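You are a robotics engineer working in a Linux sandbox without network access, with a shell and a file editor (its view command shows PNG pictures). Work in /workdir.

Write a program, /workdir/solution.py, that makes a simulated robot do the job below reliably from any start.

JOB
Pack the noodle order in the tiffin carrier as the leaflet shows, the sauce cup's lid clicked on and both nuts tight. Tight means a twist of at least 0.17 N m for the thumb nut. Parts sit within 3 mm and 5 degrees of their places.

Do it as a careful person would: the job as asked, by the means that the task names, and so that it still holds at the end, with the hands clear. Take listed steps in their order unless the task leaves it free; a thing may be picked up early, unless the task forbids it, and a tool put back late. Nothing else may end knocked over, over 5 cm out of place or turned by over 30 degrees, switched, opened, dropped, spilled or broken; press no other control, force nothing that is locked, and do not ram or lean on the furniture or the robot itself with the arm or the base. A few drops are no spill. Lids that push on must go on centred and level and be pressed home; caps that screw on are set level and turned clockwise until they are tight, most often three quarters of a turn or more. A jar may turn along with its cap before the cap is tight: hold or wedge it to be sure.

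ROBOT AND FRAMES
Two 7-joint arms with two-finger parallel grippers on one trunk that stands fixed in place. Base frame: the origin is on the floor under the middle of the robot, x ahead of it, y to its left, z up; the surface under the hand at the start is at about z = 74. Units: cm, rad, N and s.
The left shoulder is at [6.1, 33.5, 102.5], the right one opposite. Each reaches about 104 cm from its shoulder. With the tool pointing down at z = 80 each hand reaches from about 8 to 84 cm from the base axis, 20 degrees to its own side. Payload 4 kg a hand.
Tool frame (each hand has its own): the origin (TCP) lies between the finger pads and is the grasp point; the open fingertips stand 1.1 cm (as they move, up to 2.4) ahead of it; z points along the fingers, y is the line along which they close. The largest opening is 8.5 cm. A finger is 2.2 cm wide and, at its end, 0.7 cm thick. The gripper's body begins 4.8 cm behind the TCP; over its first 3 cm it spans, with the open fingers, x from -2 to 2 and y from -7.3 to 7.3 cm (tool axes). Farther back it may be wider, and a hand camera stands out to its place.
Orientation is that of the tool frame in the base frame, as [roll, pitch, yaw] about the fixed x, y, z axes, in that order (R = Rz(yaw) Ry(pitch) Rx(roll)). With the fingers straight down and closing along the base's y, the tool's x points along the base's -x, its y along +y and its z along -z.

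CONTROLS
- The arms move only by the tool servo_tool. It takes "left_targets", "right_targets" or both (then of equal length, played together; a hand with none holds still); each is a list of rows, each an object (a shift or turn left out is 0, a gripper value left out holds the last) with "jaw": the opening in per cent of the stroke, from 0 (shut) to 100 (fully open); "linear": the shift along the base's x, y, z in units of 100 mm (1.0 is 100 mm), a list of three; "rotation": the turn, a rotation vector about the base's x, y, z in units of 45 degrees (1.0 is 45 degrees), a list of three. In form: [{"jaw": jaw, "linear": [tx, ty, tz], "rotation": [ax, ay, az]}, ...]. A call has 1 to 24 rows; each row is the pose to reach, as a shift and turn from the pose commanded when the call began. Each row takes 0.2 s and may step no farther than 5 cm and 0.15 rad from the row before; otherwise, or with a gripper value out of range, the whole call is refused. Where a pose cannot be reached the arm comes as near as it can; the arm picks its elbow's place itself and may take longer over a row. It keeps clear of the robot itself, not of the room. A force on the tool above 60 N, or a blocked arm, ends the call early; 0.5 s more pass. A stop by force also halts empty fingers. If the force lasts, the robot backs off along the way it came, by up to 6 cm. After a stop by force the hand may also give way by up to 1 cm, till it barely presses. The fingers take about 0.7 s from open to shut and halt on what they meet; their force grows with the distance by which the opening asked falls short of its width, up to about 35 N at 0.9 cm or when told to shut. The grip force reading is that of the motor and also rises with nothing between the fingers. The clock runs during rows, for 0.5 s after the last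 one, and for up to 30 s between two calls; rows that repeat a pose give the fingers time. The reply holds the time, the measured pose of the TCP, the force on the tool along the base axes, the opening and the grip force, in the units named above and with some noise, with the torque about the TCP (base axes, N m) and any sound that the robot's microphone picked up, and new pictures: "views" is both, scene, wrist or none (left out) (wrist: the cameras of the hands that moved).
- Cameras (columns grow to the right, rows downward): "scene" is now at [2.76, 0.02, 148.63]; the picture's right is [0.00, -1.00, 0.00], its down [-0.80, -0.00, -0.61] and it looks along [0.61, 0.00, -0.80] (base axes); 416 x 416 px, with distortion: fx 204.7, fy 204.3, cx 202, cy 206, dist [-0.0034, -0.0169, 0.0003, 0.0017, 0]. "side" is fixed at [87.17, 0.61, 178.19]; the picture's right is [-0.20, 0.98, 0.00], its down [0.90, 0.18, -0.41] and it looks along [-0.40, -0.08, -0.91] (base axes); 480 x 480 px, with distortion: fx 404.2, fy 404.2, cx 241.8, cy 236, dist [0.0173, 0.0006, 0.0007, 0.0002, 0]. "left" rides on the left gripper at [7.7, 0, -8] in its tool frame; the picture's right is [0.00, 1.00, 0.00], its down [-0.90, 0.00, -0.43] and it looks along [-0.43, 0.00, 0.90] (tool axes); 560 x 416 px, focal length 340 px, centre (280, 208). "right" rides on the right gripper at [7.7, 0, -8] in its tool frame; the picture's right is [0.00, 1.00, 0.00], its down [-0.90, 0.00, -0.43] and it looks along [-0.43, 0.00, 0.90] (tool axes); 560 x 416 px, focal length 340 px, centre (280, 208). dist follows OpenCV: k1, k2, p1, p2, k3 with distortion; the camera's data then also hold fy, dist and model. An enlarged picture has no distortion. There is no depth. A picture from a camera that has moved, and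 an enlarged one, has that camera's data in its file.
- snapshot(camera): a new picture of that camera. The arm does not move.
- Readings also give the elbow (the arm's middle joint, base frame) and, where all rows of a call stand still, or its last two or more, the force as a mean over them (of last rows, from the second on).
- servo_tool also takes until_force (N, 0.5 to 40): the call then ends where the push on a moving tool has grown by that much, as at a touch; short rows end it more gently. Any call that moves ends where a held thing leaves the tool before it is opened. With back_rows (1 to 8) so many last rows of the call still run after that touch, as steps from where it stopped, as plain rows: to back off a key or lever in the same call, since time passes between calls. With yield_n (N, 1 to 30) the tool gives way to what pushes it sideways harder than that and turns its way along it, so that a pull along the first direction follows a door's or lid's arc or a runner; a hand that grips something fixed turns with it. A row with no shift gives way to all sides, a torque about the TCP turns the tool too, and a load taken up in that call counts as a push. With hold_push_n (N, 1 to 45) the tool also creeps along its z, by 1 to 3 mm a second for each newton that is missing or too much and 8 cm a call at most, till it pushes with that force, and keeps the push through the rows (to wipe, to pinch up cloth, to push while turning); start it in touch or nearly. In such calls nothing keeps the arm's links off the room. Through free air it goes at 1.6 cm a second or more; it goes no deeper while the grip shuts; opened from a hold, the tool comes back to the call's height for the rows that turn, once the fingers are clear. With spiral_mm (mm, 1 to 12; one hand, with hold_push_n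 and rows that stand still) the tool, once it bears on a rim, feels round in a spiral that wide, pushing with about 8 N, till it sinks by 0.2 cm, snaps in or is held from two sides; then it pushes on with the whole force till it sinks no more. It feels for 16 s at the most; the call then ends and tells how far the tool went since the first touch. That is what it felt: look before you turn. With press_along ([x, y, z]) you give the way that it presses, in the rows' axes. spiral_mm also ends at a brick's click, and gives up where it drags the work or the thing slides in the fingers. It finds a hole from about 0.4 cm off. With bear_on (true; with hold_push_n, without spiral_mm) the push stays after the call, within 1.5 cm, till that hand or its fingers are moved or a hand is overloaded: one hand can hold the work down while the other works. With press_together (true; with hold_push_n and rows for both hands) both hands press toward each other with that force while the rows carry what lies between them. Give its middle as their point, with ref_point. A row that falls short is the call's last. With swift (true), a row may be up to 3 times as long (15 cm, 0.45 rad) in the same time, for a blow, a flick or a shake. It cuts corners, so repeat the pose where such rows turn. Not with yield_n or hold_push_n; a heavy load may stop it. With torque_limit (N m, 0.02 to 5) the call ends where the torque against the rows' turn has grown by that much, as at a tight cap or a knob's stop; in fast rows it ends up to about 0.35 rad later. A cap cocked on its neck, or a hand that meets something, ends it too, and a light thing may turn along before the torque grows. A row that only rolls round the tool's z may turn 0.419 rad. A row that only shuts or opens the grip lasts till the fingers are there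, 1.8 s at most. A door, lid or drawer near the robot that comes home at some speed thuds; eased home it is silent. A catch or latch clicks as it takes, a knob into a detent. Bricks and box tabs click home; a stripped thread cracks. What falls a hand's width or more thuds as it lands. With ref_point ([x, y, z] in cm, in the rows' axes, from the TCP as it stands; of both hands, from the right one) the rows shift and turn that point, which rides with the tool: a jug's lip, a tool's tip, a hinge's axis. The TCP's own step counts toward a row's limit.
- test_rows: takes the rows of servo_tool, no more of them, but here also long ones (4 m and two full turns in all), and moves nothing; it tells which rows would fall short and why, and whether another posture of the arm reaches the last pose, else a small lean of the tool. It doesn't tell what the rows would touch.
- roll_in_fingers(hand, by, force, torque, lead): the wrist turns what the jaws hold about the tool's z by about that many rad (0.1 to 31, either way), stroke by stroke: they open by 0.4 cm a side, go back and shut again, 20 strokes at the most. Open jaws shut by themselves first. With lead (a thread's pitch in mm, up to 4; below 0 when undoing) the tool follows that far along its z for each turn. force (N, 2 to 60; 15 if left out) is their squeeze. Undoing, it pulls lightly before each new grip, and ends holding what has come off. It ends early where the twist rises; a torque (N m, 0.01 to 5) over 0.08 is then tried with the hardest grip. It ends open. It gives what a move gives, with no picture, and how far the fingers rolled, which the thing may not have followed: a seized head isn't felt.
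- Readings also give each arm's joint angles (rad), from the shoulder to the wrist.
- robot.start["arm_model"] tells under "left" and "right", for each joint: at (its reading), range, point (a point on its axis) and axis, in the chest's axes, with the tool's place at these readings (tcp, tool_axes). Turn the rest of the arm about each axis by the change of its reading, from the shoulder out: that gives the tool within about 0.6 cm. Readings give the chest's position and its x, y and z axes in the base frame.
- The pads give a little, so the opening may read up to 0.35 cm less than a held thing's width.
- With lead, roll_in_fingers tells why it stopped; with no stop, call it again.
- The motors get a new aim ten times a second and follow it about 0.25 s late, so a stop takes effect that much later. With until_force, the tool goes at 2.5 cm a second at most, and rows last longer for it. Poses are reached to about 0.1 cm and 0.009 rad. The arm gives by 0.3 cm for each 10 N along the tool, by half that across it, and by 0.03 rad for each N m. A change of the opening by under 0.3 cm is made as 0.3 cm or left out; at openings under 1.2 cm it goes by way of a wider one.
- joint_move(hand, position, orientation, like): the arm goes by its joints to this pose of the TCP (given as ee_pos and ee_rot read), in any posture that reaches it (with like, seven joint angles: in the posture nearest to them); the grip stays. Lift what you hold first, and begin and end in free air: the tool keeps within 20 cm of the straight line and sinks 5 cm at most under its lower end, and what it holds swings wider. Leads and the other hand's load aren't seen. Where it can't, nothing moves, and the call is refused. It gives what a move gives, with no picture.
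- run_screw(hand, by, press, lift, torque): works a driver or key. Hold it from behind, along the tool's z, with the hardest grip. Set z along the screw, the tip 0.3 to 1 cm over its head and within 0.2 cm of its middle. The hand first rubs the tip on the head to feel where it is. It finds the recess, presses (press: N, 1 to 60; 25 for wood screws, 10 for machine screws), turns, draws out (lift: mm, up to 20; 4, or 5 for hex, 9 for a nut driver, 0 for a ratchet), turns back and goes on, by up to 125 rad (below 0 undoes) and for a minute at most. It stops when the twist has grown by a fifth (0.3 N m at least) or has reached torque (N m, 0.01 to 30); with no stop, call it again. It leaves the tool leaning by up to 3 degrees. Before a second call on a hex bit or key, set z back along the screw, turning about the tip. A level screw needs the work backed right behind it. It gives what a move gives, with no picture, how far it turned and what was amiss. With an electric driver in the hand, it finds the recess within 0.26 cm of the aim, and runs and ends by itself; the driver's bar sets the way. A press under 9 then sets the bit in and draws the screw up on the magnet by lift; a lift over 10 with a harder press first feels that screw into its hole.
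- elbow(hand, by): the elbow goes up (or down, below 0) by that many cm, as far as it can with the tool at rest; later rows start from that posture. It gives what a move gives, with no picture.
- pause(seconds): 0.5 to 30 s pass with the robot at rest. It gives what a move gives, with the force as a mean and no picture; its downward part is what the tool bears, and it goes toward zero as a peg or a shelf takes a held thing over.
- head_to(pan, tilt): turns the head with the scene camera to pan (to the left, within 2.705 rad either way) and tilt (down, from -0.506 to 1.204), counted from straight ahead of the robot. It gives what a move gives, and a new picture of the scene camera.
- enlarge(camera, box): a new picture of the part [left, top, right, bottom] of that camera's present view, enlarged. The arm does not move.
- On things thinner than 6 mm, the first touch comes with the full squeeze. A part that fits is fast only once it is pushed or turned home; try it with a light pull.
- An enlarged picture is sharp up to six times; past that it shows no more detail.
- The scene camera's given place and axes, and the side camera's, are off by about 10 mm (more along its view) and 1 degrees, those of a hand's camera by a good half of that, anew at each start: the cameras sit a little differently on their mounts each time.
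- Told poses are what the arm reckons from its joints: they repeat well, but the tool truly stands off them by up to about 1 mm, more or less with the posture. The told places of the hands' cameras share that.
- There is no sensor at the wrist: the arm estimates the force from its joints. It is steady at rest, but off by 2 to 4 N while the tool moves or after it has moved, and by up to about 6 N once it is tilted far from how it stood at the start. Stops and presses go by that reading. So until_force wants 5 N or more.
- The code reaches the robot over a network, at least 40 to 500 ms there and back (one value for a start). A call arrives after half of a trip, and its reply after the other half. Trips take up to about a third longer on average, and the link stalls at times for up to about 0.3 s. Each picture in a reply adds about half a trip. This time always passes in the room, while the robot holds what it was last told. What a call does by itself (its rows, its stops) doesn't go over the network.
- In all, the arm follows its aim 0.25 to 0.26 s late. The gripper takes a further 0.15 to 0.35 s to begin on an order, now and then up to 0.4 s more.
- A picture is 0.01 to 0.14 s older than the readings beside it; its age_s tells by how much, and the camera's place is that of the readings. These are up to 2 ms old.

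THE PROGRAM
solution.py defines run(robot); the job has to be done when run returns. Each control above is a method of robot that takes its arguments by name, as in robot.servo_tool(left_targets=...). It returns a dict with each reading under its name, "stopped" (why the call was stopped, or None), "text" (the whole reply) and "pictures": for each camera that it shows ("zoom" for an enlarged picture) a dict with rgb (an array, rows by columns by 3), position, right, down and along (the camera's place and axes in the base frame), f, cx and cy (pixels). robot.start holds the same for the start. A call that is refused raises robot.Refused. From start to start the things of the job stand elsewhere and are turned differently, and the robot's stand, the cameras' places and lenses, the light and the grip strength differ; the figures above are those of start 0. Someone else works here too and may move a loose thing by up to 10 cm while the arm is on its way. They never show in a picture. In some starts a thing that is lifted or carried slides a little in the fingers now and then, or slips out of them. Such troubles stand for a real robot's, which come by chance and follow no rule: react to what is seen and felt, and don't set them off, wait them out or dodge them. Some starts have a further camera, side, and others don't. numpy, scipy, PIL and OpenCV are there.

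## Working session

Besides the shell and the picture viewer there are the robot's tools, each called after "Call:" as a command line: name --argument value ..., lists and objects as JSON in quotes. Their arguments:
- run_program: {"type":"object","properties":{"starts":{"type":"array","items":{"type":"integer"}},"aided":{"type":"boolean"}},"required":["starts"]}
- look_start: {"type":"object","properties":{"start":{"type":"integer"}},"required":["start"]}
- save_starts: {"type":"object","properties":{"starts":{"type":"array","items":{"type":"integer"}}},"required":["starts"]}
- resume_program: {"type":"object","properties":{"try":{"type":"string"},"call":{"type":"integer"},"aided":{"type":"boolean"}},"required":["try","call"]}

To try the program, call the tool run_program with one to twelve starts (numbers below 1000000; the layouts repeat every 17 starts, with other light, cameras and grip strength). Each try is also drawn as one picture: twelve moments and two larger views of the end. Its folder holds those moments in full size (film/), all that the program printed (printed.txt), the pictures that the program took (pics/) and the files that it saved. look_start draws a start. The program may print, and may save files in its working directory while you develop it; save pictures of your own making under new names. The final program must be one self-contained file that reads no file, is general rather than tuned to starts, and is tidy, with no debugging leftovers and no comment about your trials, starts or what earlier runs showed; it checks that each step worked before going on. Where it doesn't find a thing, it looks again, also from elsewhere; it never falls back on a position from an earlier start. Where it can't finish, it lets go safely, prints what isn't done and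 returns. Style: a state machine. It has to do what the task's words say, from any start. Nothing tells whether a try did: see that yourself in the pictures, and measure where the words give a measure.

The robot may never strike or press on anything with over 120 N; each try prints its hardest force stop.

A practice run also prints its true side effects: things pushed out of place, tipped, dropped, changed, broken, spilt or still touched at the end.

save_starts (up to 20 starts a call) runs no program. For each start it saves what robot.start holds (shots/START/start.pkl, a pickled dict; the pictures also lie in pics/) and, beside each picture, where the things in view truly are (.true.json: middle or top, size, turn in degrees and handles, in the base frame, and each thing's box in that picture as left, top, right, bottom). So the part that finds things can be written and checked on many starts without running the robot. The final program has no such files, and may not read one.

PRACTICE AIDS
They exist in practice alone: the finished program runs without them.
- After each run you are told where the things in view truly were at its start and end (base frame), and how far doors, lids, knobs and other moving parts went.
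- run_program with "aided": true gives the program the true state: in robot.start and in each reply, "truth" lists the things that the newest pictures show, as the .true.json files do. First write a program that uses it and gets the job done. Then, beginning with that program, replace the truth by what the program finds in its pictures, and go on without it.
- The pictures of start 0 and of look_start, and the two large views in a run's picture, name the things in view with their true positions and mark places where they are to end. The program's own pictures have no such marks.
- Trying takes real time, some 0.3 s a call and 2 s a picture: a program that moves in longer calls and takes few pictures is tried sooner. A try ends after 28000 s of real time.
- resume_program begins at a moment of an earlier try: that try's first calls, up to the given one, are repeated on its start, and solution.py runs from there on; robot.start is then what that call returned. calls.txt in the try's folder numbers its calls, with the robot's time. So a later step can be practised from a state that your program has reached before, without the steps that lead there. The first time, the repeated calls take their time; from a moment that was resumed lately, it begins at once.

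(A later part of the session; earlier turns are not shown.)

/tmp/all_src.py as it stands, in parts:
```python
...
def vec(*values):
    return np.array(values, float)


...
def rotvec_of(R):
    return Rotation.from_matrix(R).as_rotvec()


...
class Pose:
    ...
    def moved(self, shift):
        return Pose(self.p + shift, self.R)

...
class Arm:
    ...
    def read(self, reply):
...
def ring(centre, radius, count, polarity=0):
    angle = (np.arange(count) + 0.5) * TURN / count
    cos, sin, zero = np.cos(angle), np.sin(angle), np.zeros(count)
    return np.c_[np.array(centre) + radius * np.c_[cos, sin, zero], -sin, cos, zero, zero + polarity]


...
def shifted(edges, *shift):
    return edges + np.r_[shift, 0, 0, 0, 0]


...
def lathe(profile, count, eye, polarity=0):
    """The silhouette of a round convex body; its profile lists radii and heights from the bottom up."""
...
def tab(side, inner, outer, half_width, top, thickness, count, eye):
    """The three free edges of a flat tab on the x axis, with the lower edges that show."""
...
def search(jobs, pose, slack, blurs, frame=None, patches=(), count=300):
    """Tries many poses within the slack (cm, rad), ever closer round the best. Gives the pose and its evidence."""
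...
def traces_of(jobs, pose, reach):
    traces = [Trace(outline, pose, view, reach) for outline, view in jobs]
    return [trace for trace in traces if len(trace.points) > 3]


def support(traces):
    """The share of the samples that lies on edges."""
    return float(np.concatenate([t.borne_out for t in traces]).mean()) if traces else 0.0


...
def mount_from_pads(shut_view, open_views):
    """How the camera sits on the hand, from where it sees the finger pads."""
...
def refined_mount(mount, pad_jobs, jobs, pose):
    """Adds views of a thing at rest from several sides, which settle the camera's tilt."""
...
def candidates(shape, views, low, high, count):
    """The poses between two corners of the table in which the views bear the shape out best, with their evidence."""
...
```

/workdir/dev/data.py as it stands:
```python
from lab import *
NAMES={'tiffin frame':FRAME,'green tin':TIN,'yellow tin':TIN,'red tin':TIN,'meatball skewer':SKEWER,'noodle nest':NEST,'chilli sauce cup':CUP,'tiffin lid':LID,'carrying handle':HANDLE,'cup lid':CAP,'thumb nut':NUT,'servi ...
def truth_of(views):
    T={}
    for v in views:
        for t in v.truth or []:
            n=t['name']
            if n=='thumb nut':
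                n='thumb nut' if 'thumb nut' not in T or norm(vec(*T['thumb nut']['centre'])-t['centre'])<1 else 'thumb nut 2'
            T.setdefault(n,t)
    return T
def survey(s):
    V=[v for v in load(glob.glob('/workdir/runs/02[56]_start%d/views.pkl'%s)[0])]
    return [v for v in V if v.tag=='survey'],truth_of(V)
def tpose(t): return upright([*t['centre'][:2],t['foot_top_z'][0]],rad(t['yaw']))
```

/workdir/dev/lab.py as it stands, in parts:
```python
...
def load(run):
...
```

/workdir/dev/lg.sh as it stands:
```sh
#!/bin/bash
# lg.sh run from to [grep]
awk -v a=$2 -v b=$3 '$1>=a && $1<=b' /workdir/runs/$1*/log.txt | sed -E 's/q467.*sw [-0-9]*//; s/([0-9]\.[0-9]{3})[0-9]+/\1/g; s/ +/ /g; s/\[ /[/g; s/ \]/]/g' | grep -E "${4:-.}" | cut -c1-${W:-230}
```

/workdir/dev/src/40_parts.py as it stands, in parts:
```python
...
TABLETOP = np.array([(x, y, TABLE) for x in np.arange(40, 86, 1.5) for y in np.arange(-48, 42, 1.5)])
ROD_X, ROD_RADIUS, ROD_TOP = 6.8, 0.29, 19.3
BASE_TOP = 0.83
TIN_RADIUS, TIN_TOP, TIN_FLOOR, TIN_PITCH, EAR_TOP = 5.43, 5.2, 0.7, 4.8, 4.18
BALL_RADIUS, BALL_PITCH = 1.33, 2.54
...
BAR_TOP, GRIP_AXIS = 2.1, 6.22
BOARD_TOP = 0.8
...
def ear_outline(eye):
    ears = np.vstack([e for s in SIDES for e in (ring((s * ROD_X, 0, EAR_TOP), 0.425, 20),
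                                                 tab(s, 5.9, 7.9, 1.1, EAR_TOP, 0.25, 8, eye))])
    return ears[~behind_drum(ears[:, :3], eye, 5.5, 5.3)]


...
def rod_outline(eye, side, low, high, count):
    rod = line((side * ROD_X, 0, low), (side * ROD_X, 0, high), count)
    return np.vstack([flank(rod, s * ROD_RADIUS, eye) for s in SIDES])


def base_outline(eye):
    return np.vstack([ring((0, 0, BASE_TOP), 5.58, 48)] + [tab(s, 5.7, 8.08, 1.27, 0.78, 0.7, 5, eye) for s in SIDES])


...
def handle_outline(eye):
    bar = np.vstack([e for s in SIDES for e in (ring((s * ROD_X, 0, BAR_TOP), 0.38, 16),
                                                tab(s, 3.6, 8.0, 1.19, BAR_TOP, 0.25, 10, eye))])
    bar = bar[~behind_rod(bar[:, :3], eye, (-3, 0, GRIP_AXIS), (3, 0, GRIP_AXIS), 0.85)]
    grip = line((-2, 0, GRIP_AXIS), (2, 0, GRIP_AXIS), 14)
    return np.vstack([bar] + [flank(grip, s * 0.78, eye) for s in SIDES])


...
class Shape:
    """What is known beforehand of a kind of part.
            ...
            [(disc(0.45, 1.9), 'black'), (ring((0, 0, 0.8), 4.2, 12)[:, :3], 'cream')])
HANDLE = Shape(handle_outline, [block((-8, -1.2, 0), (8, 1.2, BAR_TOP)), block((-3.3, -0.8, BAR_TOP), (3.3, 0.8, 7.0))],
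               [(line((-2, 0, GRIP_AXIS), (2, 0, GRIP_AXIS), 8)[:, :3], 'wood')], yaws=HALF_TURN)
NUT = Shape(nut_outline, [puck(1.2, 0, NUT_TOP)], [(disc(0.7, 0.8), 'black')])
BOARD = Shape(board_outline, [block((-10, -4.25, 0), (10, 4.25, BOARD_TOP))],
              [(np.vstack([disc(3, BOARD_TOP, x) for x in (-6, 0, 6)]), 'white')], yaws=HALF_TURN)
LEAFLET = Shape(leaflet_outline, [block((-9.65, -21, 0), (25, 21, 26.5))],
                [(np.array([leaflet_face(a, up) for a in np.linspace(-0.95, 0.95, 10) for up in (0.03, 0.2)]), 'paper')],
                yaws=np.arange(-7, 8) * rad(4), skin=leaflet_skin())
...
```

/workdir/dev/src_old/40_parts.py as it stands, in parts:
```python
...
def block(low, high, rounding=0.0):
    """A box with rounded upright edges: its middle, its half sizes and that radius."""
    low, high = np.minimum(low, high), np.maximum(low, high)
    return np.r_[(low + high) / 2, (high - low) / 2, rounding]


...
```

View /workdir/start0/pics/000_side.png

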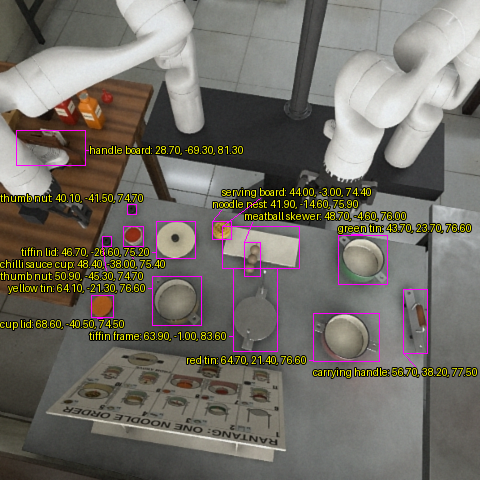

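```bash
cd /workdir/dev; cat t_n2.py; echo ----; cat t_nut.py | head -40; echo; ./lg.sh 024 0 999 | head -70
```

```text
def run(robot):
    s=C=setup(robot,True);A=C.arms['right'];P=C.P;B=C.arms['left']
    def nut():
        r=robot.snapshot(camera='right');_note('s',r)
        return [t['yaw'] for t in r['truth'] if t['name']=='tiffin frame' or t['name']=='thumb nut' and t['centre'][2]>80]
    A.move(A.pose.up(1.5),tool_pose([61.35,-12.16,97],rad(-40)),rest=1)
    A.move(tool_pose([61.35,-12.16,94.9],rad(-40)),step=.5,rest=1,wind=False)
    F=upright([61.8,-5.25,74],rad(86))
    g=Grip((ROD_X,0,18.9),18.3,0,.6,1.2,.5)
    for y,p in((0,.5),(0,-.5),(math.pi,.5),(math.pi,-.5)):
        g=Grip((ROD_X,0,18.9),18.3,y,.6,1.2,p);q=F@g.pose
        if q.R[1,2]<0 and q.R[1,0]>0: break
    dbg(q,B.margin(q))
    B.move(*route(B,backed(q,6),Clearance(C.pts(),3)),jaw=3,rest=1);_TAG[0]='hold';B.snapshot()
    B.move(q,step=1,rest=1);B.grip(0,5);B.snapshot()
    r=robot.snapshot(camera='scene')
    A.grip(0,6)
    def turn(a,n=1,**k):
        q=A.pose;A.play([Pose([61.35,-12.16,94.9],rz(-a*(i+1)/n)@q.R) for i in range(n)],**k);t=[A.torque[2]];y=nut();A.still();t+=[A.torque[2]]
        dbg('TURN tool %.1f'%math.degrees(yaw_and_lean(A.pose)[0]),y,np.array(t),'%.2f'%np.mean(t),A.opening)
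    for k in range(3): turn(.5,2)
    for k in range(4): turn(.6,12,torque_limit=.25)
    for k in range(3): turn(.4,8,torque_limit=.35)
    for k in range(3): turn(.2,2)
----

MOUNTS={'right': ([8.175, 0.1773, -8.5732], [-0.34036, -0.34951, 1.54221]), 'left': ([7.2517, 0.2412, -8.292], [-0.35634, -0.34608, 1.54428])}
def setup(robot,handle_on=False):
    robot.start['truth']=[]
    C=Cell(robot);P=C.P
    for k,(p,r) in MOUNTS.items(): C.arms[k].mount=Pose(p,turned(r))
    def add(n,sh,p,y): P[n]=Part(n,sh);P[n].pose=upright(p,rad(y))
    add('tiffin frame',FRAME,[61.81,-5.21,74],-93.1)
    add('red tin',TIN,[61.81,-5.21,84.4],-93.1);add('tiffin lid',LID,[61.81,-5.21,89],0)
    add('carrying handle',HANDLE,[61.81,-5.21,89.9] if handle_on else [65.4,33.6,74],-93.1 if handle_on else 31)
    add('nut0',NUT,[76.4,-41.6,74],0);add('nut1',NUT,[67.8,-37.7,74],0)
    return C
def run(robot):
    s=C=setup(robot);P=C.P;A=C.arms['left'];F=P['tiffin frame'];part=P['carrying handle'];ear=BAR_TOP;z=15.6
    best=None
    for g in s.takes(A,part,lambda g:abs(g.pitch)==.35):
        for flip in EITHER_WAY:
            q=F.pose@upright([0,0,ROD_TOP-ear+3],flip)@g.pose
            m=min(A.margin(q),6)
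            if best is None or m>best[0]+.5: best=(m,g,flip,q)
    m,g,flip,q=best;dbg('plan',part.name,m,g.pitch)
    s.rods(A,q)
    held=s.pick(A,part,g)
    at=lambda h:F.pose@upright([0,0,h],flip)@held.inv()
    A.move(*route(A,at(ROD_TOP-ear+3),Clearance(s.pts(part),1.6,part.shape,held)),rest=1)
    held=s.inhand(A,part,held)
    near=min(SIDES,key=lambda k:norm(F.pose([k*ROD_X,0,19])-(A.pose@CAMERA).p))
    _TAG[0]='tip';A.zoom(F.pose([[near*ROD_X,0,19.3],[near*ROD_X,0,19.3+3]]),40)
    def down(h,**k):
        want=F.pose@upright([0,0,h],flip);now=A.pose@held;hole=vec(0,0,ear)
        q=A.pose.moved(want(hole)-now(hole));dbg('  off',(want.inv()@now).p,rotvec_of(want.R.T@now.R)*1000)
        n=math.ceil(norm(q.p-A.pose.p)/1);rows=[Pose([*q.p[:2],zz],q.R) for zz in np.linspace(A.pose.p[2],q.p[2],n+1)[1:]]
        return A.play(rows+rows[-1:]*2,**k)
    down(ROD_TOP-ear+.8);_TAG[0]='tip';A.zoom(F.pose([[near*ROD_X,0,19.3]]),60)
    down(ROD_TOP-ear-.6,until_force=6);_TAG[0]='tip';A.zoom(F.pose([[near*ROD_X,0,19.3]]),60)
    s.inhand(A,part,held)
    r=down(z-.5,until_force=6);dbg('seat at',(A.pose@held).p[2]-74);A.still()
    s.inhand(A,part,held);part.pose=F.pose@upright([0,0,z],flip);part.packed=True
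    A.grip(g.opening,4);A.move(backed(A.pose,6),rest=1);_TAG[0]='after';A.snapshot();s.truth(part.name,'tiffin frame')
    A=C.use('right');F=P['tiffin frame'].pose

 1 595.7 r servo [61.38 -12.15 96.99] yaw -134.6 lean [0.27 -0.14] F [1. -1.1 0.8] Tz 0.07 op 3.52 0.0 
 2 599.1 r servo [61.3 -12.18 97.02] yaw -39.8 lean [-0. -0.15] F [-0.2 -1.8 -0.4] Tz -0.12 op 3.52 0.0 
 3 600.8 r servo [61.3 -12.1 94.9] yaw -39.9 lean [-0. -0.15] F [-0.5 -0.2 0.4] Tz 0.10 op 3.52 0.0 
 3 600.8 <62.35 2.66 94.97 yaw 86.0 tilt 151.4> 9.325
 4 605.2 l servo [52.64 20.66 107.96] yaw -173.0 lean [-15.88 1.31] F [1.2 -1.1 0.6] Tz -0.16 op 2.96 0.1 
 5 608.5 l servo [62.58 5.59 100.21] yaw -94.1 lean [-28.46 2.08] F [2.3 -0.7 -1.1] Tz -0.23 op 2.96 0.0 
 7 610.8 l servo [62.3 2.62 95.01] yaw -94.1 lean [-28.46 2.08] F [0.4 -0.9 0.3] Tz -0.08 op 2.96 0.0 
 8 613.0 l servo [62.34 2.64 95.02] yaw -94.1 lean [-28.47 1.95] F [1.09 -1.02 0.24] Tz 0.02 op 0.56 20.8 
 10 615.3 r servo [61.35 -12.12 94.83] yaw -40.2 lean [0.17 0.15] F [0.62 0.65 -0.75] Tz 0.04 op 2.4 21.9 
 11 616.2 r servo [61.37 -12.11 94.83] yaw -68.6 lean [0.34 0.23] F [2.4 3.4 0.6] Tz -0.16 op 2.4 22.0 
 13 617.4 r pause [61.36 -12.11 94.83] yaw -68.6 lean [0.28 0.08] F [2.15 3.24 0.66] Tz -0.16 op 2.4 21.9 
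 13 617.4 TURN tool -68.6 [-94.0, 167.0] [-0.16 -0.16] -0.16 2.4
 14 618.4 r servo [61.37 -12.11 94.83] yaw -97.4 lean [0.41 0.04] F [1.8 2. -2.2] Tz -0.14 op 2.4 21.6 
 16 619.5 r pause [61.37 -12.11 94.83] yaw -97.5 lean [0.3 0.05] F [1.64 1.92 -1.89] Tz -0.14 op 2.4 22.1 
 16 619.5 TURN tool -97.5 [-94.0, 139.0] [-0.14 -0.14] -0.14 2.4
 17 620.5 r servo [61.24 -12.16 94.85] yaw -126.0 lean [0.21 0.1] F [1.2 2.5 -1.5] Tz -0.10 op 2.4 21.5 
 19 621.7 r pause [61.23 -12.15 94.85] yaw -126.1 lean [0.05 0.07] F [1.16 2.56 -1.46] Tz -0.12 op 2.4 21.8 
 19 621.7 TURN tool -126.1 [-95.0, 110.0] [-0.1 -0.12] -0.11 2.4
 20 625.9 r servo [61.39 -12.19 94.83] yaw -160.3 lean [0.09 0.03] F [0.6 2.9 -4.5] Tz 0.06 op 2.4 21.7 
 22 627.0 r pause [61.39 -12.19 94.83] yaw -160.3 lean [0.05 0.14] F [0.57 2.93 -4.4] Tz 0.03 op 2.4 22.1 
 22 627.0 TURN tool -160.3 [-94.0, 76.0] [0.06 0.03] 0.04 2.4
 23 630.8 r servo [61.37 -12.21 94.88] yaw 165.2 lean [0.12 0.09] F [0.1 2.4 -4.7] Tz -0.03 op 2.4 21.5 
 25 631.9 r pause [61.37 -12.21 94.88] yaw 165.2 lean [0.12 0.09] F [0.16 2.43 -4.89] Tz -0.02 op 2.4 21.3 
 25 631.9 TURN tool 165.2 [-94.0, 42.0] [-0.03 -0.02] -0.03 2.4
 26 635.2 r servo [61.36 -12.2 94.94] yaw 131.1 lean [0.14 -0.16] F [0.3 0.6 -4.3] Tz 0.03 op 2.4 22.3 
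 28 636.4 r pause [61.37 -12.18 94.96] yaw 131.0 lean [0.06 -0.07] F [0.39 0.08 -4.54] Tz 0.01 op 2.4 21.5 
 28 636.4 TURN tool 131.0 [-94.0, 8.0] [0.03 0.01] 0.02 2.4
 29 640.6 r servo [61.34 -12.2 95.] yaw 96.6 lean [-0.17 -0.05] F [0. -1.7 -2.] Tz -0.03 op 2.37 22.3 
 31 641.7 r pause [61.34 -12.19 95.] yaw 96.6 lean [-0.28 -0.07] F [-0.01 -1.69 -1.78] Tz -0.05 op 2.37 21.8 
 31 641.7 TURN tool 96.6 [-94.0, -18.0] [-0.03 -0.05] -0.04 2.37
 32 643.4 r servo [61.41 -12.21 94.96] yaw 84.9 lean [-0.28 0.06] F [3.2 -2. -0.5] Tz -0.17 op 2.27 22.2 stopped in row 5 (right hand): the torque grew by the amount asked; the commanded pose is now the measured one
 34 644.6 r pause [61.36 -12.21 94.96] yaw 84.8 lean [-0.4 0.] F [3.58 -2.31 -0.52] Tz -0.11 op 2.27 22.2 
 34 644.6 TURN tool 84.8 [-94.0, -23.0] [-0.17 -0.11] -0.14 2.27
 35 646.6 r servo [61.18 -12.18 94.9] yaw 76.0 lean [-0.56 0.35] F [3.6 0.6 0.6] Tz 0.05 op 2.32 22.2 stopped in row 4 (right hand): the torque grew by the amount asked; the commanded pose is now the measured one
 37 647.7 r pause [61.18 -12.19 94.89] yaw 76.1 lean [-0.53 0.46] F [3.59 0.44 0.61] Tz 0.05 op 2.32 21.7 
 37 647.7 TURN tool 76.1 [-95.0, -29.0] [0.05 0.05] 0.05 2.32
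 38 649.0 r servo [61.19 -12.09 94.89] yaw 71.0 lean [-0.69 0.46] F [0.6 -1.7 1.3] Tz 0.10 op 2.37 21.4 stopped in row 3 (right hand): the torque grew by the amount asked; the commanded pose is now the measured one
 40 650.1 r pause [61.19 -12.09 94.89] yaw 71.0 lean [-0.69 0.46] F [0.57 -1.26 1.28] Tz 0.13 op 2.37 22.0 
 40 650.1 TURN tool 71.0 [-95.0, -31.0] [0.1 0.13] 0.12 2.37
 41 651.1 r servo [61.27 -12.08 94.89] yaw 60.2 lean [-0.55 0.88] F [-2.7 -0.3 -0.2] Tz 0.24 op 2.4 21.5 
 43 652.2 r pause [61.28 -12.08 94.88] yaw 60.1 lean [-0.61 0.78] F [-3.07 -0.38 -0.17] Tz 0.20 op 2.4 21.8 
 43 652.2 TURN tool 60.1 [-95.0, -31.0] [0.24 0.2] 0.22 2.4
 44 653.2 r servo [61.39 -12.16 94.91] yaw 48.4 lean [-0.39 0.77] F [-1.7 0.3 -0.8] Tz 0.08 op 2.37 22.2 
 46 654.4 r pause [61.4 -12.17 94.91] yaw 48.4 lean [-0.39 0.77] F [-1.43 0.65 -0.79] Tz 0.06 op 2.37 21.8 
 46 654.4 TURN tool 48.4 [-95.0, -30.0] [0.08 0.06] 0.07 2.37
 47 655.3 r servo [61.25 -12.24 94.91] yaw 37.2 lean [-0.16 1.03] F [-3.9 -0.3 0.3] Tz 0.44 op 2.32 21.6 
 49 656.5 r pause [61.25 -12.27 94.9] yaw 37.1 lean [-0.07 1.1] F [-4.07 -0.55 0.52] Tz 0.41 op 2.32 21.5 
 49 656.5 TURN tool 37.1 [-95.0, -32.0] [0.44 0.41] 0.42 2.32
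```

```bash
cd /workdir/dev; cat dims.py | head -60; ./lg.sh 018 0 999 | cut -c1-260 | head -40; grep -h "roll_" ../runs/02[0-3]*/log.txt | cut -c1-420 | head -12
```

```text
from data import *
def dims(make,par,groups,slack,reaches=(.3,.2,.1,.06,.04,.03,.03),pslack=.2):
    # groups: list of [pose, views]; joint fit of params and poses
    par=np.array(par,float);n=len(par);sofar=np.zeros(n+6*len(groups))
    for reach in reaches:
        TR=[];RW=[]
        for gi,(pose,views) in enumerate(groups):
            for v in views:
                o=make(*par);t=Trace(o,pose,v,reach)
                if len(t.points)<4: continue
                eye=pose.inv()(v.camera.p);e0=o(eye);ok=v.shows(pose(e0[:,:3]));R=np.zeros((ok.sum(),len(sofar)))
                for k in range(n):
                    e1=make(*(par+1e-5*np.eye(n)[k]))(eye)
                    if len(e1)==len(e0): R[:,k]=np.clip((((e1-e0)[ok,:3]@pose.R.T)*t.gain).sum(1)/1e-5,-500,500)
                R[:,n+6*gi:n+6*gi+6]=t.rows(Pose(pose.p));TR.append(t);RW.append(R)
        st=robust_step(TR,RW,[pslack]*n+list(slack)*len(groups),sofar);sofar+=st;par+=st[:n]
        for gi,g in enumerate(groups): g[0]=nudged(g[0],Pose(g[0].p),st[n+6*gi:n+6*gi+6])
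    print('par',par,'support %.2f'%support(TR));return par
def tr(v,name,h=None):
    c=[t for t in v.truth if t['name']==name]
    t=min(c,key=lambda t:norm(v.tool.p-t['centre']));return upright([*t['centre'][:2],t['foot_top_z'][0] if h is None else t['centre'][2]-h/2],rad(t['yaw']))
 1 437.0 r servo [61.55 -11.89 95.81] yaw -93.5 lean [-0.29 -0.02] F [0.9 -1.3 -0.4] Tz -0.02 op 2.37 22.1 stopped in row 8 (right hand): TOUCH
 2 438.1 r pause [61.55 -11.89 95.82] yaw -93.5 lean [-0.29 -0.02] F [1.04 -1.42 -0.62] Tz -0.02 op 2.37 21.8 
 4 438.1 TRUTH tiffin frame [61.9, -5.2, 83.6] -93.0 0 [74.0, 93.3]
 4 438.1 TRUTH thumb nut [76.4, -41.6, 74.7] 109.0 0 [74.0, 75.4]
 4 438.1 TRUTH thumb nut [61.5, -11.9, 93.8] -31.0 0 [93.1, 94.5]
 5 461.6 r roll_ [61.41 -12.07 95.85] yaw 85.2 lean [0.02 0.21] F [0.42 -1.04 -0.8] Tz -0.01 op 3.65 0.0 fingers rolled: 6.301 | strokes: 3
 7 461.6 TRUTH tiffin frame [61.8, -5.2, 83.6] -94.0 0 [74.0, 93.3]
 7 461.6 TRUTH thumb nut [76.4, -41.6, 74.7] 109.0 0 [74.0, 75.4]
 7 461.6 TRUTH thumb nut [61.4, -12.0, 93.3] -20.0 0 [92.6, 94.0]
 8 520.1 r roll_ [61.36 -12.11 95.75] yaw 82.6 lean [0.6 -0.29] F [2.27 -0.89 0.9] Tz -0.10 op 3.52 0.1 fingers rolled: 12.601 | strokes: 5
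 10 520.1 TRUTH tiffin frame [61.8, -5.2, 83.6] -94.0 0 [74.0, 93.3]
 10 520.1 TRUTH thumb nut [76.4, -41.6, 74.7] 109.0 0 [74.0, 75.4]
 10 520.1 TRUTH thumb nut [61.3, -12.0, 93.0] -24.0 0 [92.3, 93.7]
```

```bash
cd /workdir/dev; grep -H "roll_" ../runs/0*/log.txt | sed 's/.*runs.//' | sed -E 's/q467.*sw [-0-9]*//; s/ +/ /g' | cut -c1-330 | head -20; grep -n "roll_in" ../runs/01[89]*/calls.txt ../runs/02[0-3]*/calls.txt | cut -c1-250 | tail -12; ls ../runs/014_start1; grep -n "heard" ../runs/01[4-7]*/log.txt | sed -E 's/q467.*sw [-0-9]*//; s/ +/ /g' | cut -c1-300 | head
```

```text
018_start1/log.txt: 5 461.6 r roll_ [ 61.41 -12.07 95.85] yaw 85.2 lean [0.02 0.21] F [ 0.42 -1.04 -0.8 ] Tz -0.01 op 3.65 0.0 fingers rolled: 6.301 | strokes: 3
018_start1/log.txt: 8 520.1 r roll_ [ 61.36 -12.11 95.75] yaw 82.6 lean [ 0.6 -0.29] F [ 2.27 -0.89 0.9 ] Tz -0.10 op 3.52 0.1 fingers rolled: 12.601 | strokes: 5
019_start1/log.txt: 1 591.9 r roll_ [ 61.37 -12.16 95.58] yaw 123.0 lean [ 0.54 -0.1 ] F [ 0.51 -1.21 -0.03] Tz -0.04 op 3.52 0.0 fingers rolled: 14.992 | strokes: 6
019_start1/log.txt: 4 627.0 r roll_ [ 61.36 -12.16 95.53] yaw 129.4 lean [0.51 0.01] F [ 1. -0.3 -0.86] Tz -0.01 op 3.47 0.0 fingers rolled: 3.752 | strokes: 5 | stopped: the twist at the wrist rose to the torque asked for
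../runs/020_start1/calls.txt:294:294 591.9 s roll_in_fingers
../runs/020_start1/calls.txt:297:297 627.0 s roll_in_fingers
../runs/021_start1/calls.txt:288:288 461.6 s roll_in_fingers
../runs/021_start1/calls.txt:291:291 520.1 s roll_in_fingers
../runs/021_start1/calls.txt:294:294 591.9 s roll_in_fingers
../runs/021_start1/calls.txt:297:297 627.0 s roll_in_fingers
../runs/022_start1/calls.txt:288:288 461.6 s roll_in_fingers
../runs/022_start1/calls.txt:291:291 520.1 s roll_in_fingers
../runs/022_start1/calls.txt:294:294 591.9 s roll_in_fingers
../runs/023_start1/calls.txt:288:288 461.6 s roll_in_fingers
../runs/023_start1/calls.txt:291:291 520.1 s roll_in_fingers
../runs/023_start1/calls.txt:294:294 591.9 s roll_in_fingers
calls.txt
film
film.png
log.txt
pics
printed.txt
solution.py
views.pkl
../runs/014_start1/log.txt:229: 203 328.7 r servo [62.06 -5.14 87.95] yaw -63.9 lean [ 0.06 -0.52] F [-1.89 -1.59 13.57] Tz 0.01 op 5.47 21.3 heard: snap
../runs/016_start1/log.txt:242: 214 343.3 r servo [61.9 -5.15 90.58] yaw -63.1 lean [ 0.14 -0.03] F [ 1.4 -0.2 -0.2] Tz 0.11 op 0.0 17.6 heard: snap | stopped in row 5 (right hand): TOUCH
```

```bash
cd /workdir/dev; cat > /tmp/k.py <<'E'
import pickle
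d=pickle.load(open('/workdir/shots/0/start.pkl','rb'))
print(d.keys()); print(d['text'][:1500])
E
python3 /tmp/k.py; ./lg.sh 014 0 999 "TRUTH (meat|noodle|chilli|cup|tiffin lid|green|yellow|red)|bottom|seat" | cut -c1-150 | head -60
```

```text
dict_keys(['stopped', 'text', 'time', 'left_ee_pos', 'left_ee_rot', 'left_wrist_force', 'left_torque', 'left_opening', 'left_gripper_force', 'left_joint angles', 'left_elbow', 'right_ee_pos', 'right_ee_rot', 'right_wrist_force', 'right_torque', 'right_opening', 'right_gripper_force', 'right_joint angles', 'right_elbow', 'chest position', 'chest axes', 'head pan, tilt', 'pictures', 'arm_model'])
time: 0.0
left_ee_pos: [44.9, 9.96, 105.88]
left_ee_rot: [-3.142, 0.002, 3.14]
left_wrist_force: [0.0, 0.0, 0.0]
left_torque: [0.0, 0.0, 0.0]
left_opening: 8.52
left_gripper_force: 0.1
left_joint angles: [0.248, 0.377, -0.426, 1.384, 0.155, 1.41, 2.471]
left_elbow: [20.9, 29.82, 141.7]
right_ee_pos: [56.45, -44.64, 100.11]
right_ee_rot: [3.141, 0.002, 3.141]
right_wrist_force: [0.0, 0.0, 0.0]
right_torque: [0.0, 0.0, 0.0]
right_opening: 8.52
right_gripper_force: 0.1
right_joint angles: [0.347, 0.71, 1.126, 1.316, -0.632, 1.489, -2.421]
right_elbow: [32.5, -24.39, 133.99]
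chest position: [0.01, 0.0, 102.49]
chest axes: [[1.0, -0.0002, 0.0], [0.0002, 1.0, 0.0], [0.0, 0.0, 1.0]]
head pan, tilt: [0.002, 0.92]
 44 88.3 TRUTH green tin [43.9, 29.0, 76.6] -113.0 0 [74.0, 79.2]
 50 96.9 TRUTH green tin [43.9, 29.0, 80.5] -114.0 1 [77.9, 83.2]
 53 103.9 TRUTH green tin [61.9, -5.1, 95.7] 87.0 0 [93.0, 98.4]
 60 108.6 TRUTH green tin [61.9, -5.2, 90.6] 86.0 1 [88.0, 93.3]
 61 115.2 seat at 0.884
 63 116.3 TRUTH green tin [62.0, -5.3, 77.5] 86.0 1 [74.8, 80.2]
 66 120.8 TRUTH green tin [62.0, -5.3, 77.4] 86.0 0 [74.8, 80.0]
 69 126.9 TRUTH meatball skewer [37.1, 12.1, 75.3] -79.0 0 [74.0, 76.6]
 75 134.1 TRUTH meatball skewer [37.1, 12.1, 79.3] -79.0 0 [78.0, 80.6]
 80 144.0 bottom at 2.297
 81 144.0 TRUTH meatball skewer [61.9, -5.0, 77.3] -93.0 2 [75.8, 78.8]
 84 147.8 TRUTH meatball skewer [61.9, -5.0, 76.8] -93.0 0 [75.5, 78.1]
 86 149.4 TRUTH meatball skewer [61.9, -5.0, 76.8] -93.0 0 [75.5, 78.1]
 94 166.2 TRUTH yellow tin [60.0, -25.6, 76.6] -78.0 0 [74.0, 79.2]
 100 174.2 TRUTH yellow tin [60.0, -25.6, 80.5] -79.0 1 [77.8, 83.2]
 103 181.4 TRUTH yellow tin [61.9, -5.3, 95.9] 85.0 0 [93.2, 98.5]
 110 186.1 TRUTH yellow tin [61.8, -5.1, 90.8] 86.0 0 [88.1, 93.4]
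 111 190.8 seat at 5.523
 113 191.9 TRUTH yellow tin [61.9, -5.2, 82.2] 86.0 0 [79.6, 84.8]
 116 195.7 TRUTH yellow tin [61.9, -5.2, 82.2] 86.0 0 [79.6, 84.8]
 119 203.1 TRUTH noodle nest [51.1, -5.8, 75.9] -116.0 15 [73.6, 78.2]
 125 210.4 TRUTH noodle nest [51.0, -5.9, 79.9] -116.0 16 [77.5, 82.2]
 130 219.1 bottom at 6.066
 131 219.1 TRUTH noodle nest [62.2, -5.2, 81.8] -142.0 1 [80.3, 83.3]
 134 222.6 TRUTH noodle nest [62.2, -5.3, 81.7] -142.0 0 [80.3, 83.2]
 136 224.0 TRUTH noodle nest [62.2, -5.3, 81.7] -142.0 0 [80.3, 83.2]
 146 247.4 TRUTH red tin [62.5, 15.4, 76.6] -64.0 0 [74.0, 79.2]
 152 255.5 TRUTH red tin [62.6, 15.4, 80.6] -64.0 0 [77.9, 83.2]
 155 262.3 TRUTH red tin [61.8, -5.2, 95.7] 86.0 0 [93.0, 98.3]
 162 267.0 TRUTH red tin [61.9, -5.2, 90.8] 87.0 1 [88.1, 93.5]
 163 269.7 seat at 10.578
 165 270.8 TRUTH red tin [62.0, -5.2, 87.2] 86.0 2 [84.2, 90.2]
 168 274.9 TRUTH red tin [62.0, -5.2, 87.0] 86.0 0 [84.4, 89.6]
 171 283.5 TRUTH chilli sauce cup [52.0, -41.4, 75.4] -110.0 0 [74.0, 76.8]
 177 290.5 TRUTH chilli sauce cup [52.0, -41.4, 79.4] -110.0 0 [78.0, 80.8]
 182 299.6 bottom at 10.954
 183 299.6 TRUTH chilli sauce cup [61.8, -5.0, 86.5] -123.0 0 [85.1, 87.9]
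 186 303.2 TRUTH chilli sauce cup [61.8, -5.0, 86.5] -123.0 0 [85.1, 87.9]
 188 304.5 TRUTH chilli sauce cup [61.8, -5.0, 86.5] -123.0 0 [85.1, 87.9]
 190 309.2 TRUTH cup lid [75.4, -33.5, 74.5] 173.0 0 [74.0, 75.0]
 196 316.8 TRUTH cup lid [75.3, -33.5, 78.5] 173.0 0 [78.0, 79.0]
 201 325.7 bottom at 13.274
 202 325.7 TRUTH cup lid [61.8, -5.1, 87.8] 176.0 0 [87.3, 88.3]
 204 328.7 TRUTH chilli sauce cup [62.0, -5.0, 86.5] -123.0 0 [85.1, 87.9]
 204 328.7 TRUTH cup lid [62.0, -5.0, 87.7] 176.0 0 [87.2, 88.2]
```

```bash
cd /workdir/dev; python3 - <<'E'
import re
p='src/40_parts.py';s=open(p).read()
s=s.replace("ROD_X, ROD_RADIUS, ROD_TOP = 6.8, 0.29, 19.3","ROD_X, ROD_RADIUS, ROD_TOP = 6.8, 0.298, 19.3")
s=s.replace("5.43, 5.2, 0.7, 4.8, 4.18","5.43, 5.2, 0.7, 4.8, 4.2")
s=s.replace("""(ring((s * ROD_X, 0, EAR_TOP), 0.425, 20),
                                                 tab(s, 5.9, 7.9, 1.1, EAR_TOP, 0.25, 8, eye))])""","""(ring((s * ROD_X, 0, EAR_TOP), 0.45, 20),
                                                 tab(s, 5.9, 7.87, 1.05, EAR_TOP, 0.3, 8, eye))])""")
s=s.replace("BAR_TOP), 0.38, 16)","BAR_TOP), 0.4, 16)").replace("s * 0.78, eye","s * 0.79, eye")
s=s.replace('''def base_outline(eye):''','''def tip_outline(eye, side, length):
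    axis = vec(side * ROD_X, 0, 0)
    chamfer = lathe([(ROD_RADIUS, ROD_TOP - length), (ROD_RADIUS, ROD_TOP - 0.17), (0.2, ROD_TOP)], 24, eye - axis)
    end = np.vstack([ring((0, 0, ROD_TOP), 0.2, 16), chamfer[chamfer[:, 2] > ROD_TOP - 0.2]])
    return np.vstack([shifted(end, *axis), rod_outline(eye, side, ROD_TOP - length, ROD_TOP - 0.2, 14)])


def base_outline(eye):''')
s=s.replace("""HANDLE = Shape(handle_outline, [block((-8, -1.2, 0), (8, 1.2, BAR_TOP)), block((-3.3, -0.8, BAR_TOP), (3.3, 0.8, 7.0))],
""","""HANDLE = Shape(handle_outline, [block((-8, -1.2, 1.8), (8, 1.2, BAR_TOP)), block((-4.6, -1.2, 0), (4.6, 1.2, 1.8)),
                                block((-3.3, -0.8, BAR_TOP), (3.3, 0.8, 7.0))],
""")
s=s.replace("[block((-10, -4.25, 0), (10, 4.25, BOARD_TOP))],","[block((-10, -4.25, 0), (10, 4.25, 0.5))],")
open(p,'w').write(s)
E
cat > m1.py <<'E'
from data import *
for run in ('013','014','016'):
    try: V=load(run)
    except Exception as e: print(run,e);continue
    for side in('left','right'):
        P=[v for v in V if v.tag=='pads' and v.side==side];C=[v for v in V if v.tag=='calib' and v.side==side][:4]
        if len(P)<3 or not C: continue
        m,jobs,sh=mount_from_pads(P[2],P[:2])
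        t=[t for t in C[0].truth if t['name']==('green tin' if side=='left' else 'yellow tin')][0]
        for v in C: v.mount=m
        J=[(tin_outline,v) for v in C]
        pose,sc=search(J,tpose(t).moved(vec(.5,-.4,0)),(.6,.6,0,0,0,.07),(.4,.3,.2))
        m2,pose,sh2=refined_mount(m,jobs,J,pose)
        print(run,side,'pads %.2f'%sh,m.p,rotvec_of(m.R),'| %.2f %.2f'%(sc,sh2),m2.p,rotvec_of(m2.R),pose,t['centre'],t['yaw'],['%.2f'%support(traces_of([j],pose,.05)) for j in J])
E
python3 m1.py; grep -n "MOUNTS=" t_nut.py; for s in 17 19 25 27; do python3 - <<E
from data import *
V,T=survey($s)
print($s,candidates(LEAFLET,V,(70,-35),(110,30),2))
E
done
```

```text
013 left pads 0.89 [ 7.247  0.223 -8.298] [-0.357 -0.344  1.543] | 0.84 0.91 [ 7.257  0.231 -8.287] [-0.357 -0.346  1.543] <43.90 29.02 73.98 yaw -113.5 tilt 0.0> [43.9, 29.0, 76.6] -113.0 ['0.89', '0.95', '0.96', '0.84']
013 right pads 0.92 [ 8.148  0.173 -8.594] [-0.338 -0.346  1.543] | 0.82 0.90 [ 8.174  0.198 -8.573] [-0.339 -0.351  1.543] <60.01 -25.66 73.97 yaw -78.6 tilt 0.0> [60.0, -25.6, 76.6] -78.0 ['0.89', '0.95', '0.79', '0.96']
014 left pads 0.87 [ 7.247  0.237 -8.296] [-0.356 -0.345  1.544] | 0.85 0.87 [ 7.258  0.232 -8.285] [-0.357 -0.346  1.543] <43.89 29.04 74.00 yaw -113.5 tilt 0.0> [43.9, 29.0, 76.6] -113.0 ['0.81', '0.92', '0.80', '0.91']
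014 right pads 0.92 [ 8.147  0.193 -8.593] [-0.337 -0.347  1.544] | 0.82 0.91 [ 8.171  0.199 -8.572] [-0.34  -0.35   1.544] <60.00 -25.65 73.97 yaw -78.7 tilt 0.0> [60.0, -25.6, 76.6] -78.0 ['0.87', '0.96', '0.80', '0.98']
016 left pads 0.88 [ 7.248  0.233 -8.296] [-0.356 -0.345  1.544] | 0.84 0.89 [ 7.257  0.244 -8.286] [-0.357 -0.347  1.544] <43.91 29.03 73.97 yaw -113.2 tilt 0.0> [43.9, 29.0, 76.6] -113.0 ['0.90', '0.93', '0.90', '0.85']
016 right pads 0.92 [ 8.148  0.173 -8.594] [-0.338 -0.346  1.543] | 0.82 0.89 [ 8.183  0.186 -8.567] [-0.341 -0.351  1.543] <60.02 -25.65 74.00 yaw -78.4 tilt 0.0> [60.0, -25.6, 76.6] -78.0 ['0.85', '0.90', '0.87', '0.93']
2:MOUNTS={'right': ([8.175, 0.1773, -8.5732], [-0.34036, -0.34951, 1.54221]), 'left': ([7.2517, 0.2412, -8.292], [-0.35634, -0.34608, 1.54428])}
17 [(<86.72 -12.88 74.00 yaw 2.9 tilt 0.0>, 0.5876881051307666), (<108.82 -4.23 74.00 yaw -3.0 tilt 0.0>, 0.1418787205580167)]
19 [(<97.60 -4.52 74.00 yaw -2.4 tilt 0.0>, 0.48085888562720774), (<98.70 14.75 74.00 yaw 1.8 tilt 0.0>, 0.13955509299202598)]
25 [(<87.26 -8.41 74.00 yaw -7.2 tilt 0.0>, 0.6443277519716324), (<106.52 -5.94 74.00 yaw -24.7 tilt 0.0>, 0.14933705719493737)]
27 [(<92.02 -10.51 74.00 yaw 9.7 tilt 0.0>, 0.5949958126712027), (<108.85 13.34 74.00 yaw -20.3 tilt 0.0>, 0.08511673349286365)]
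```

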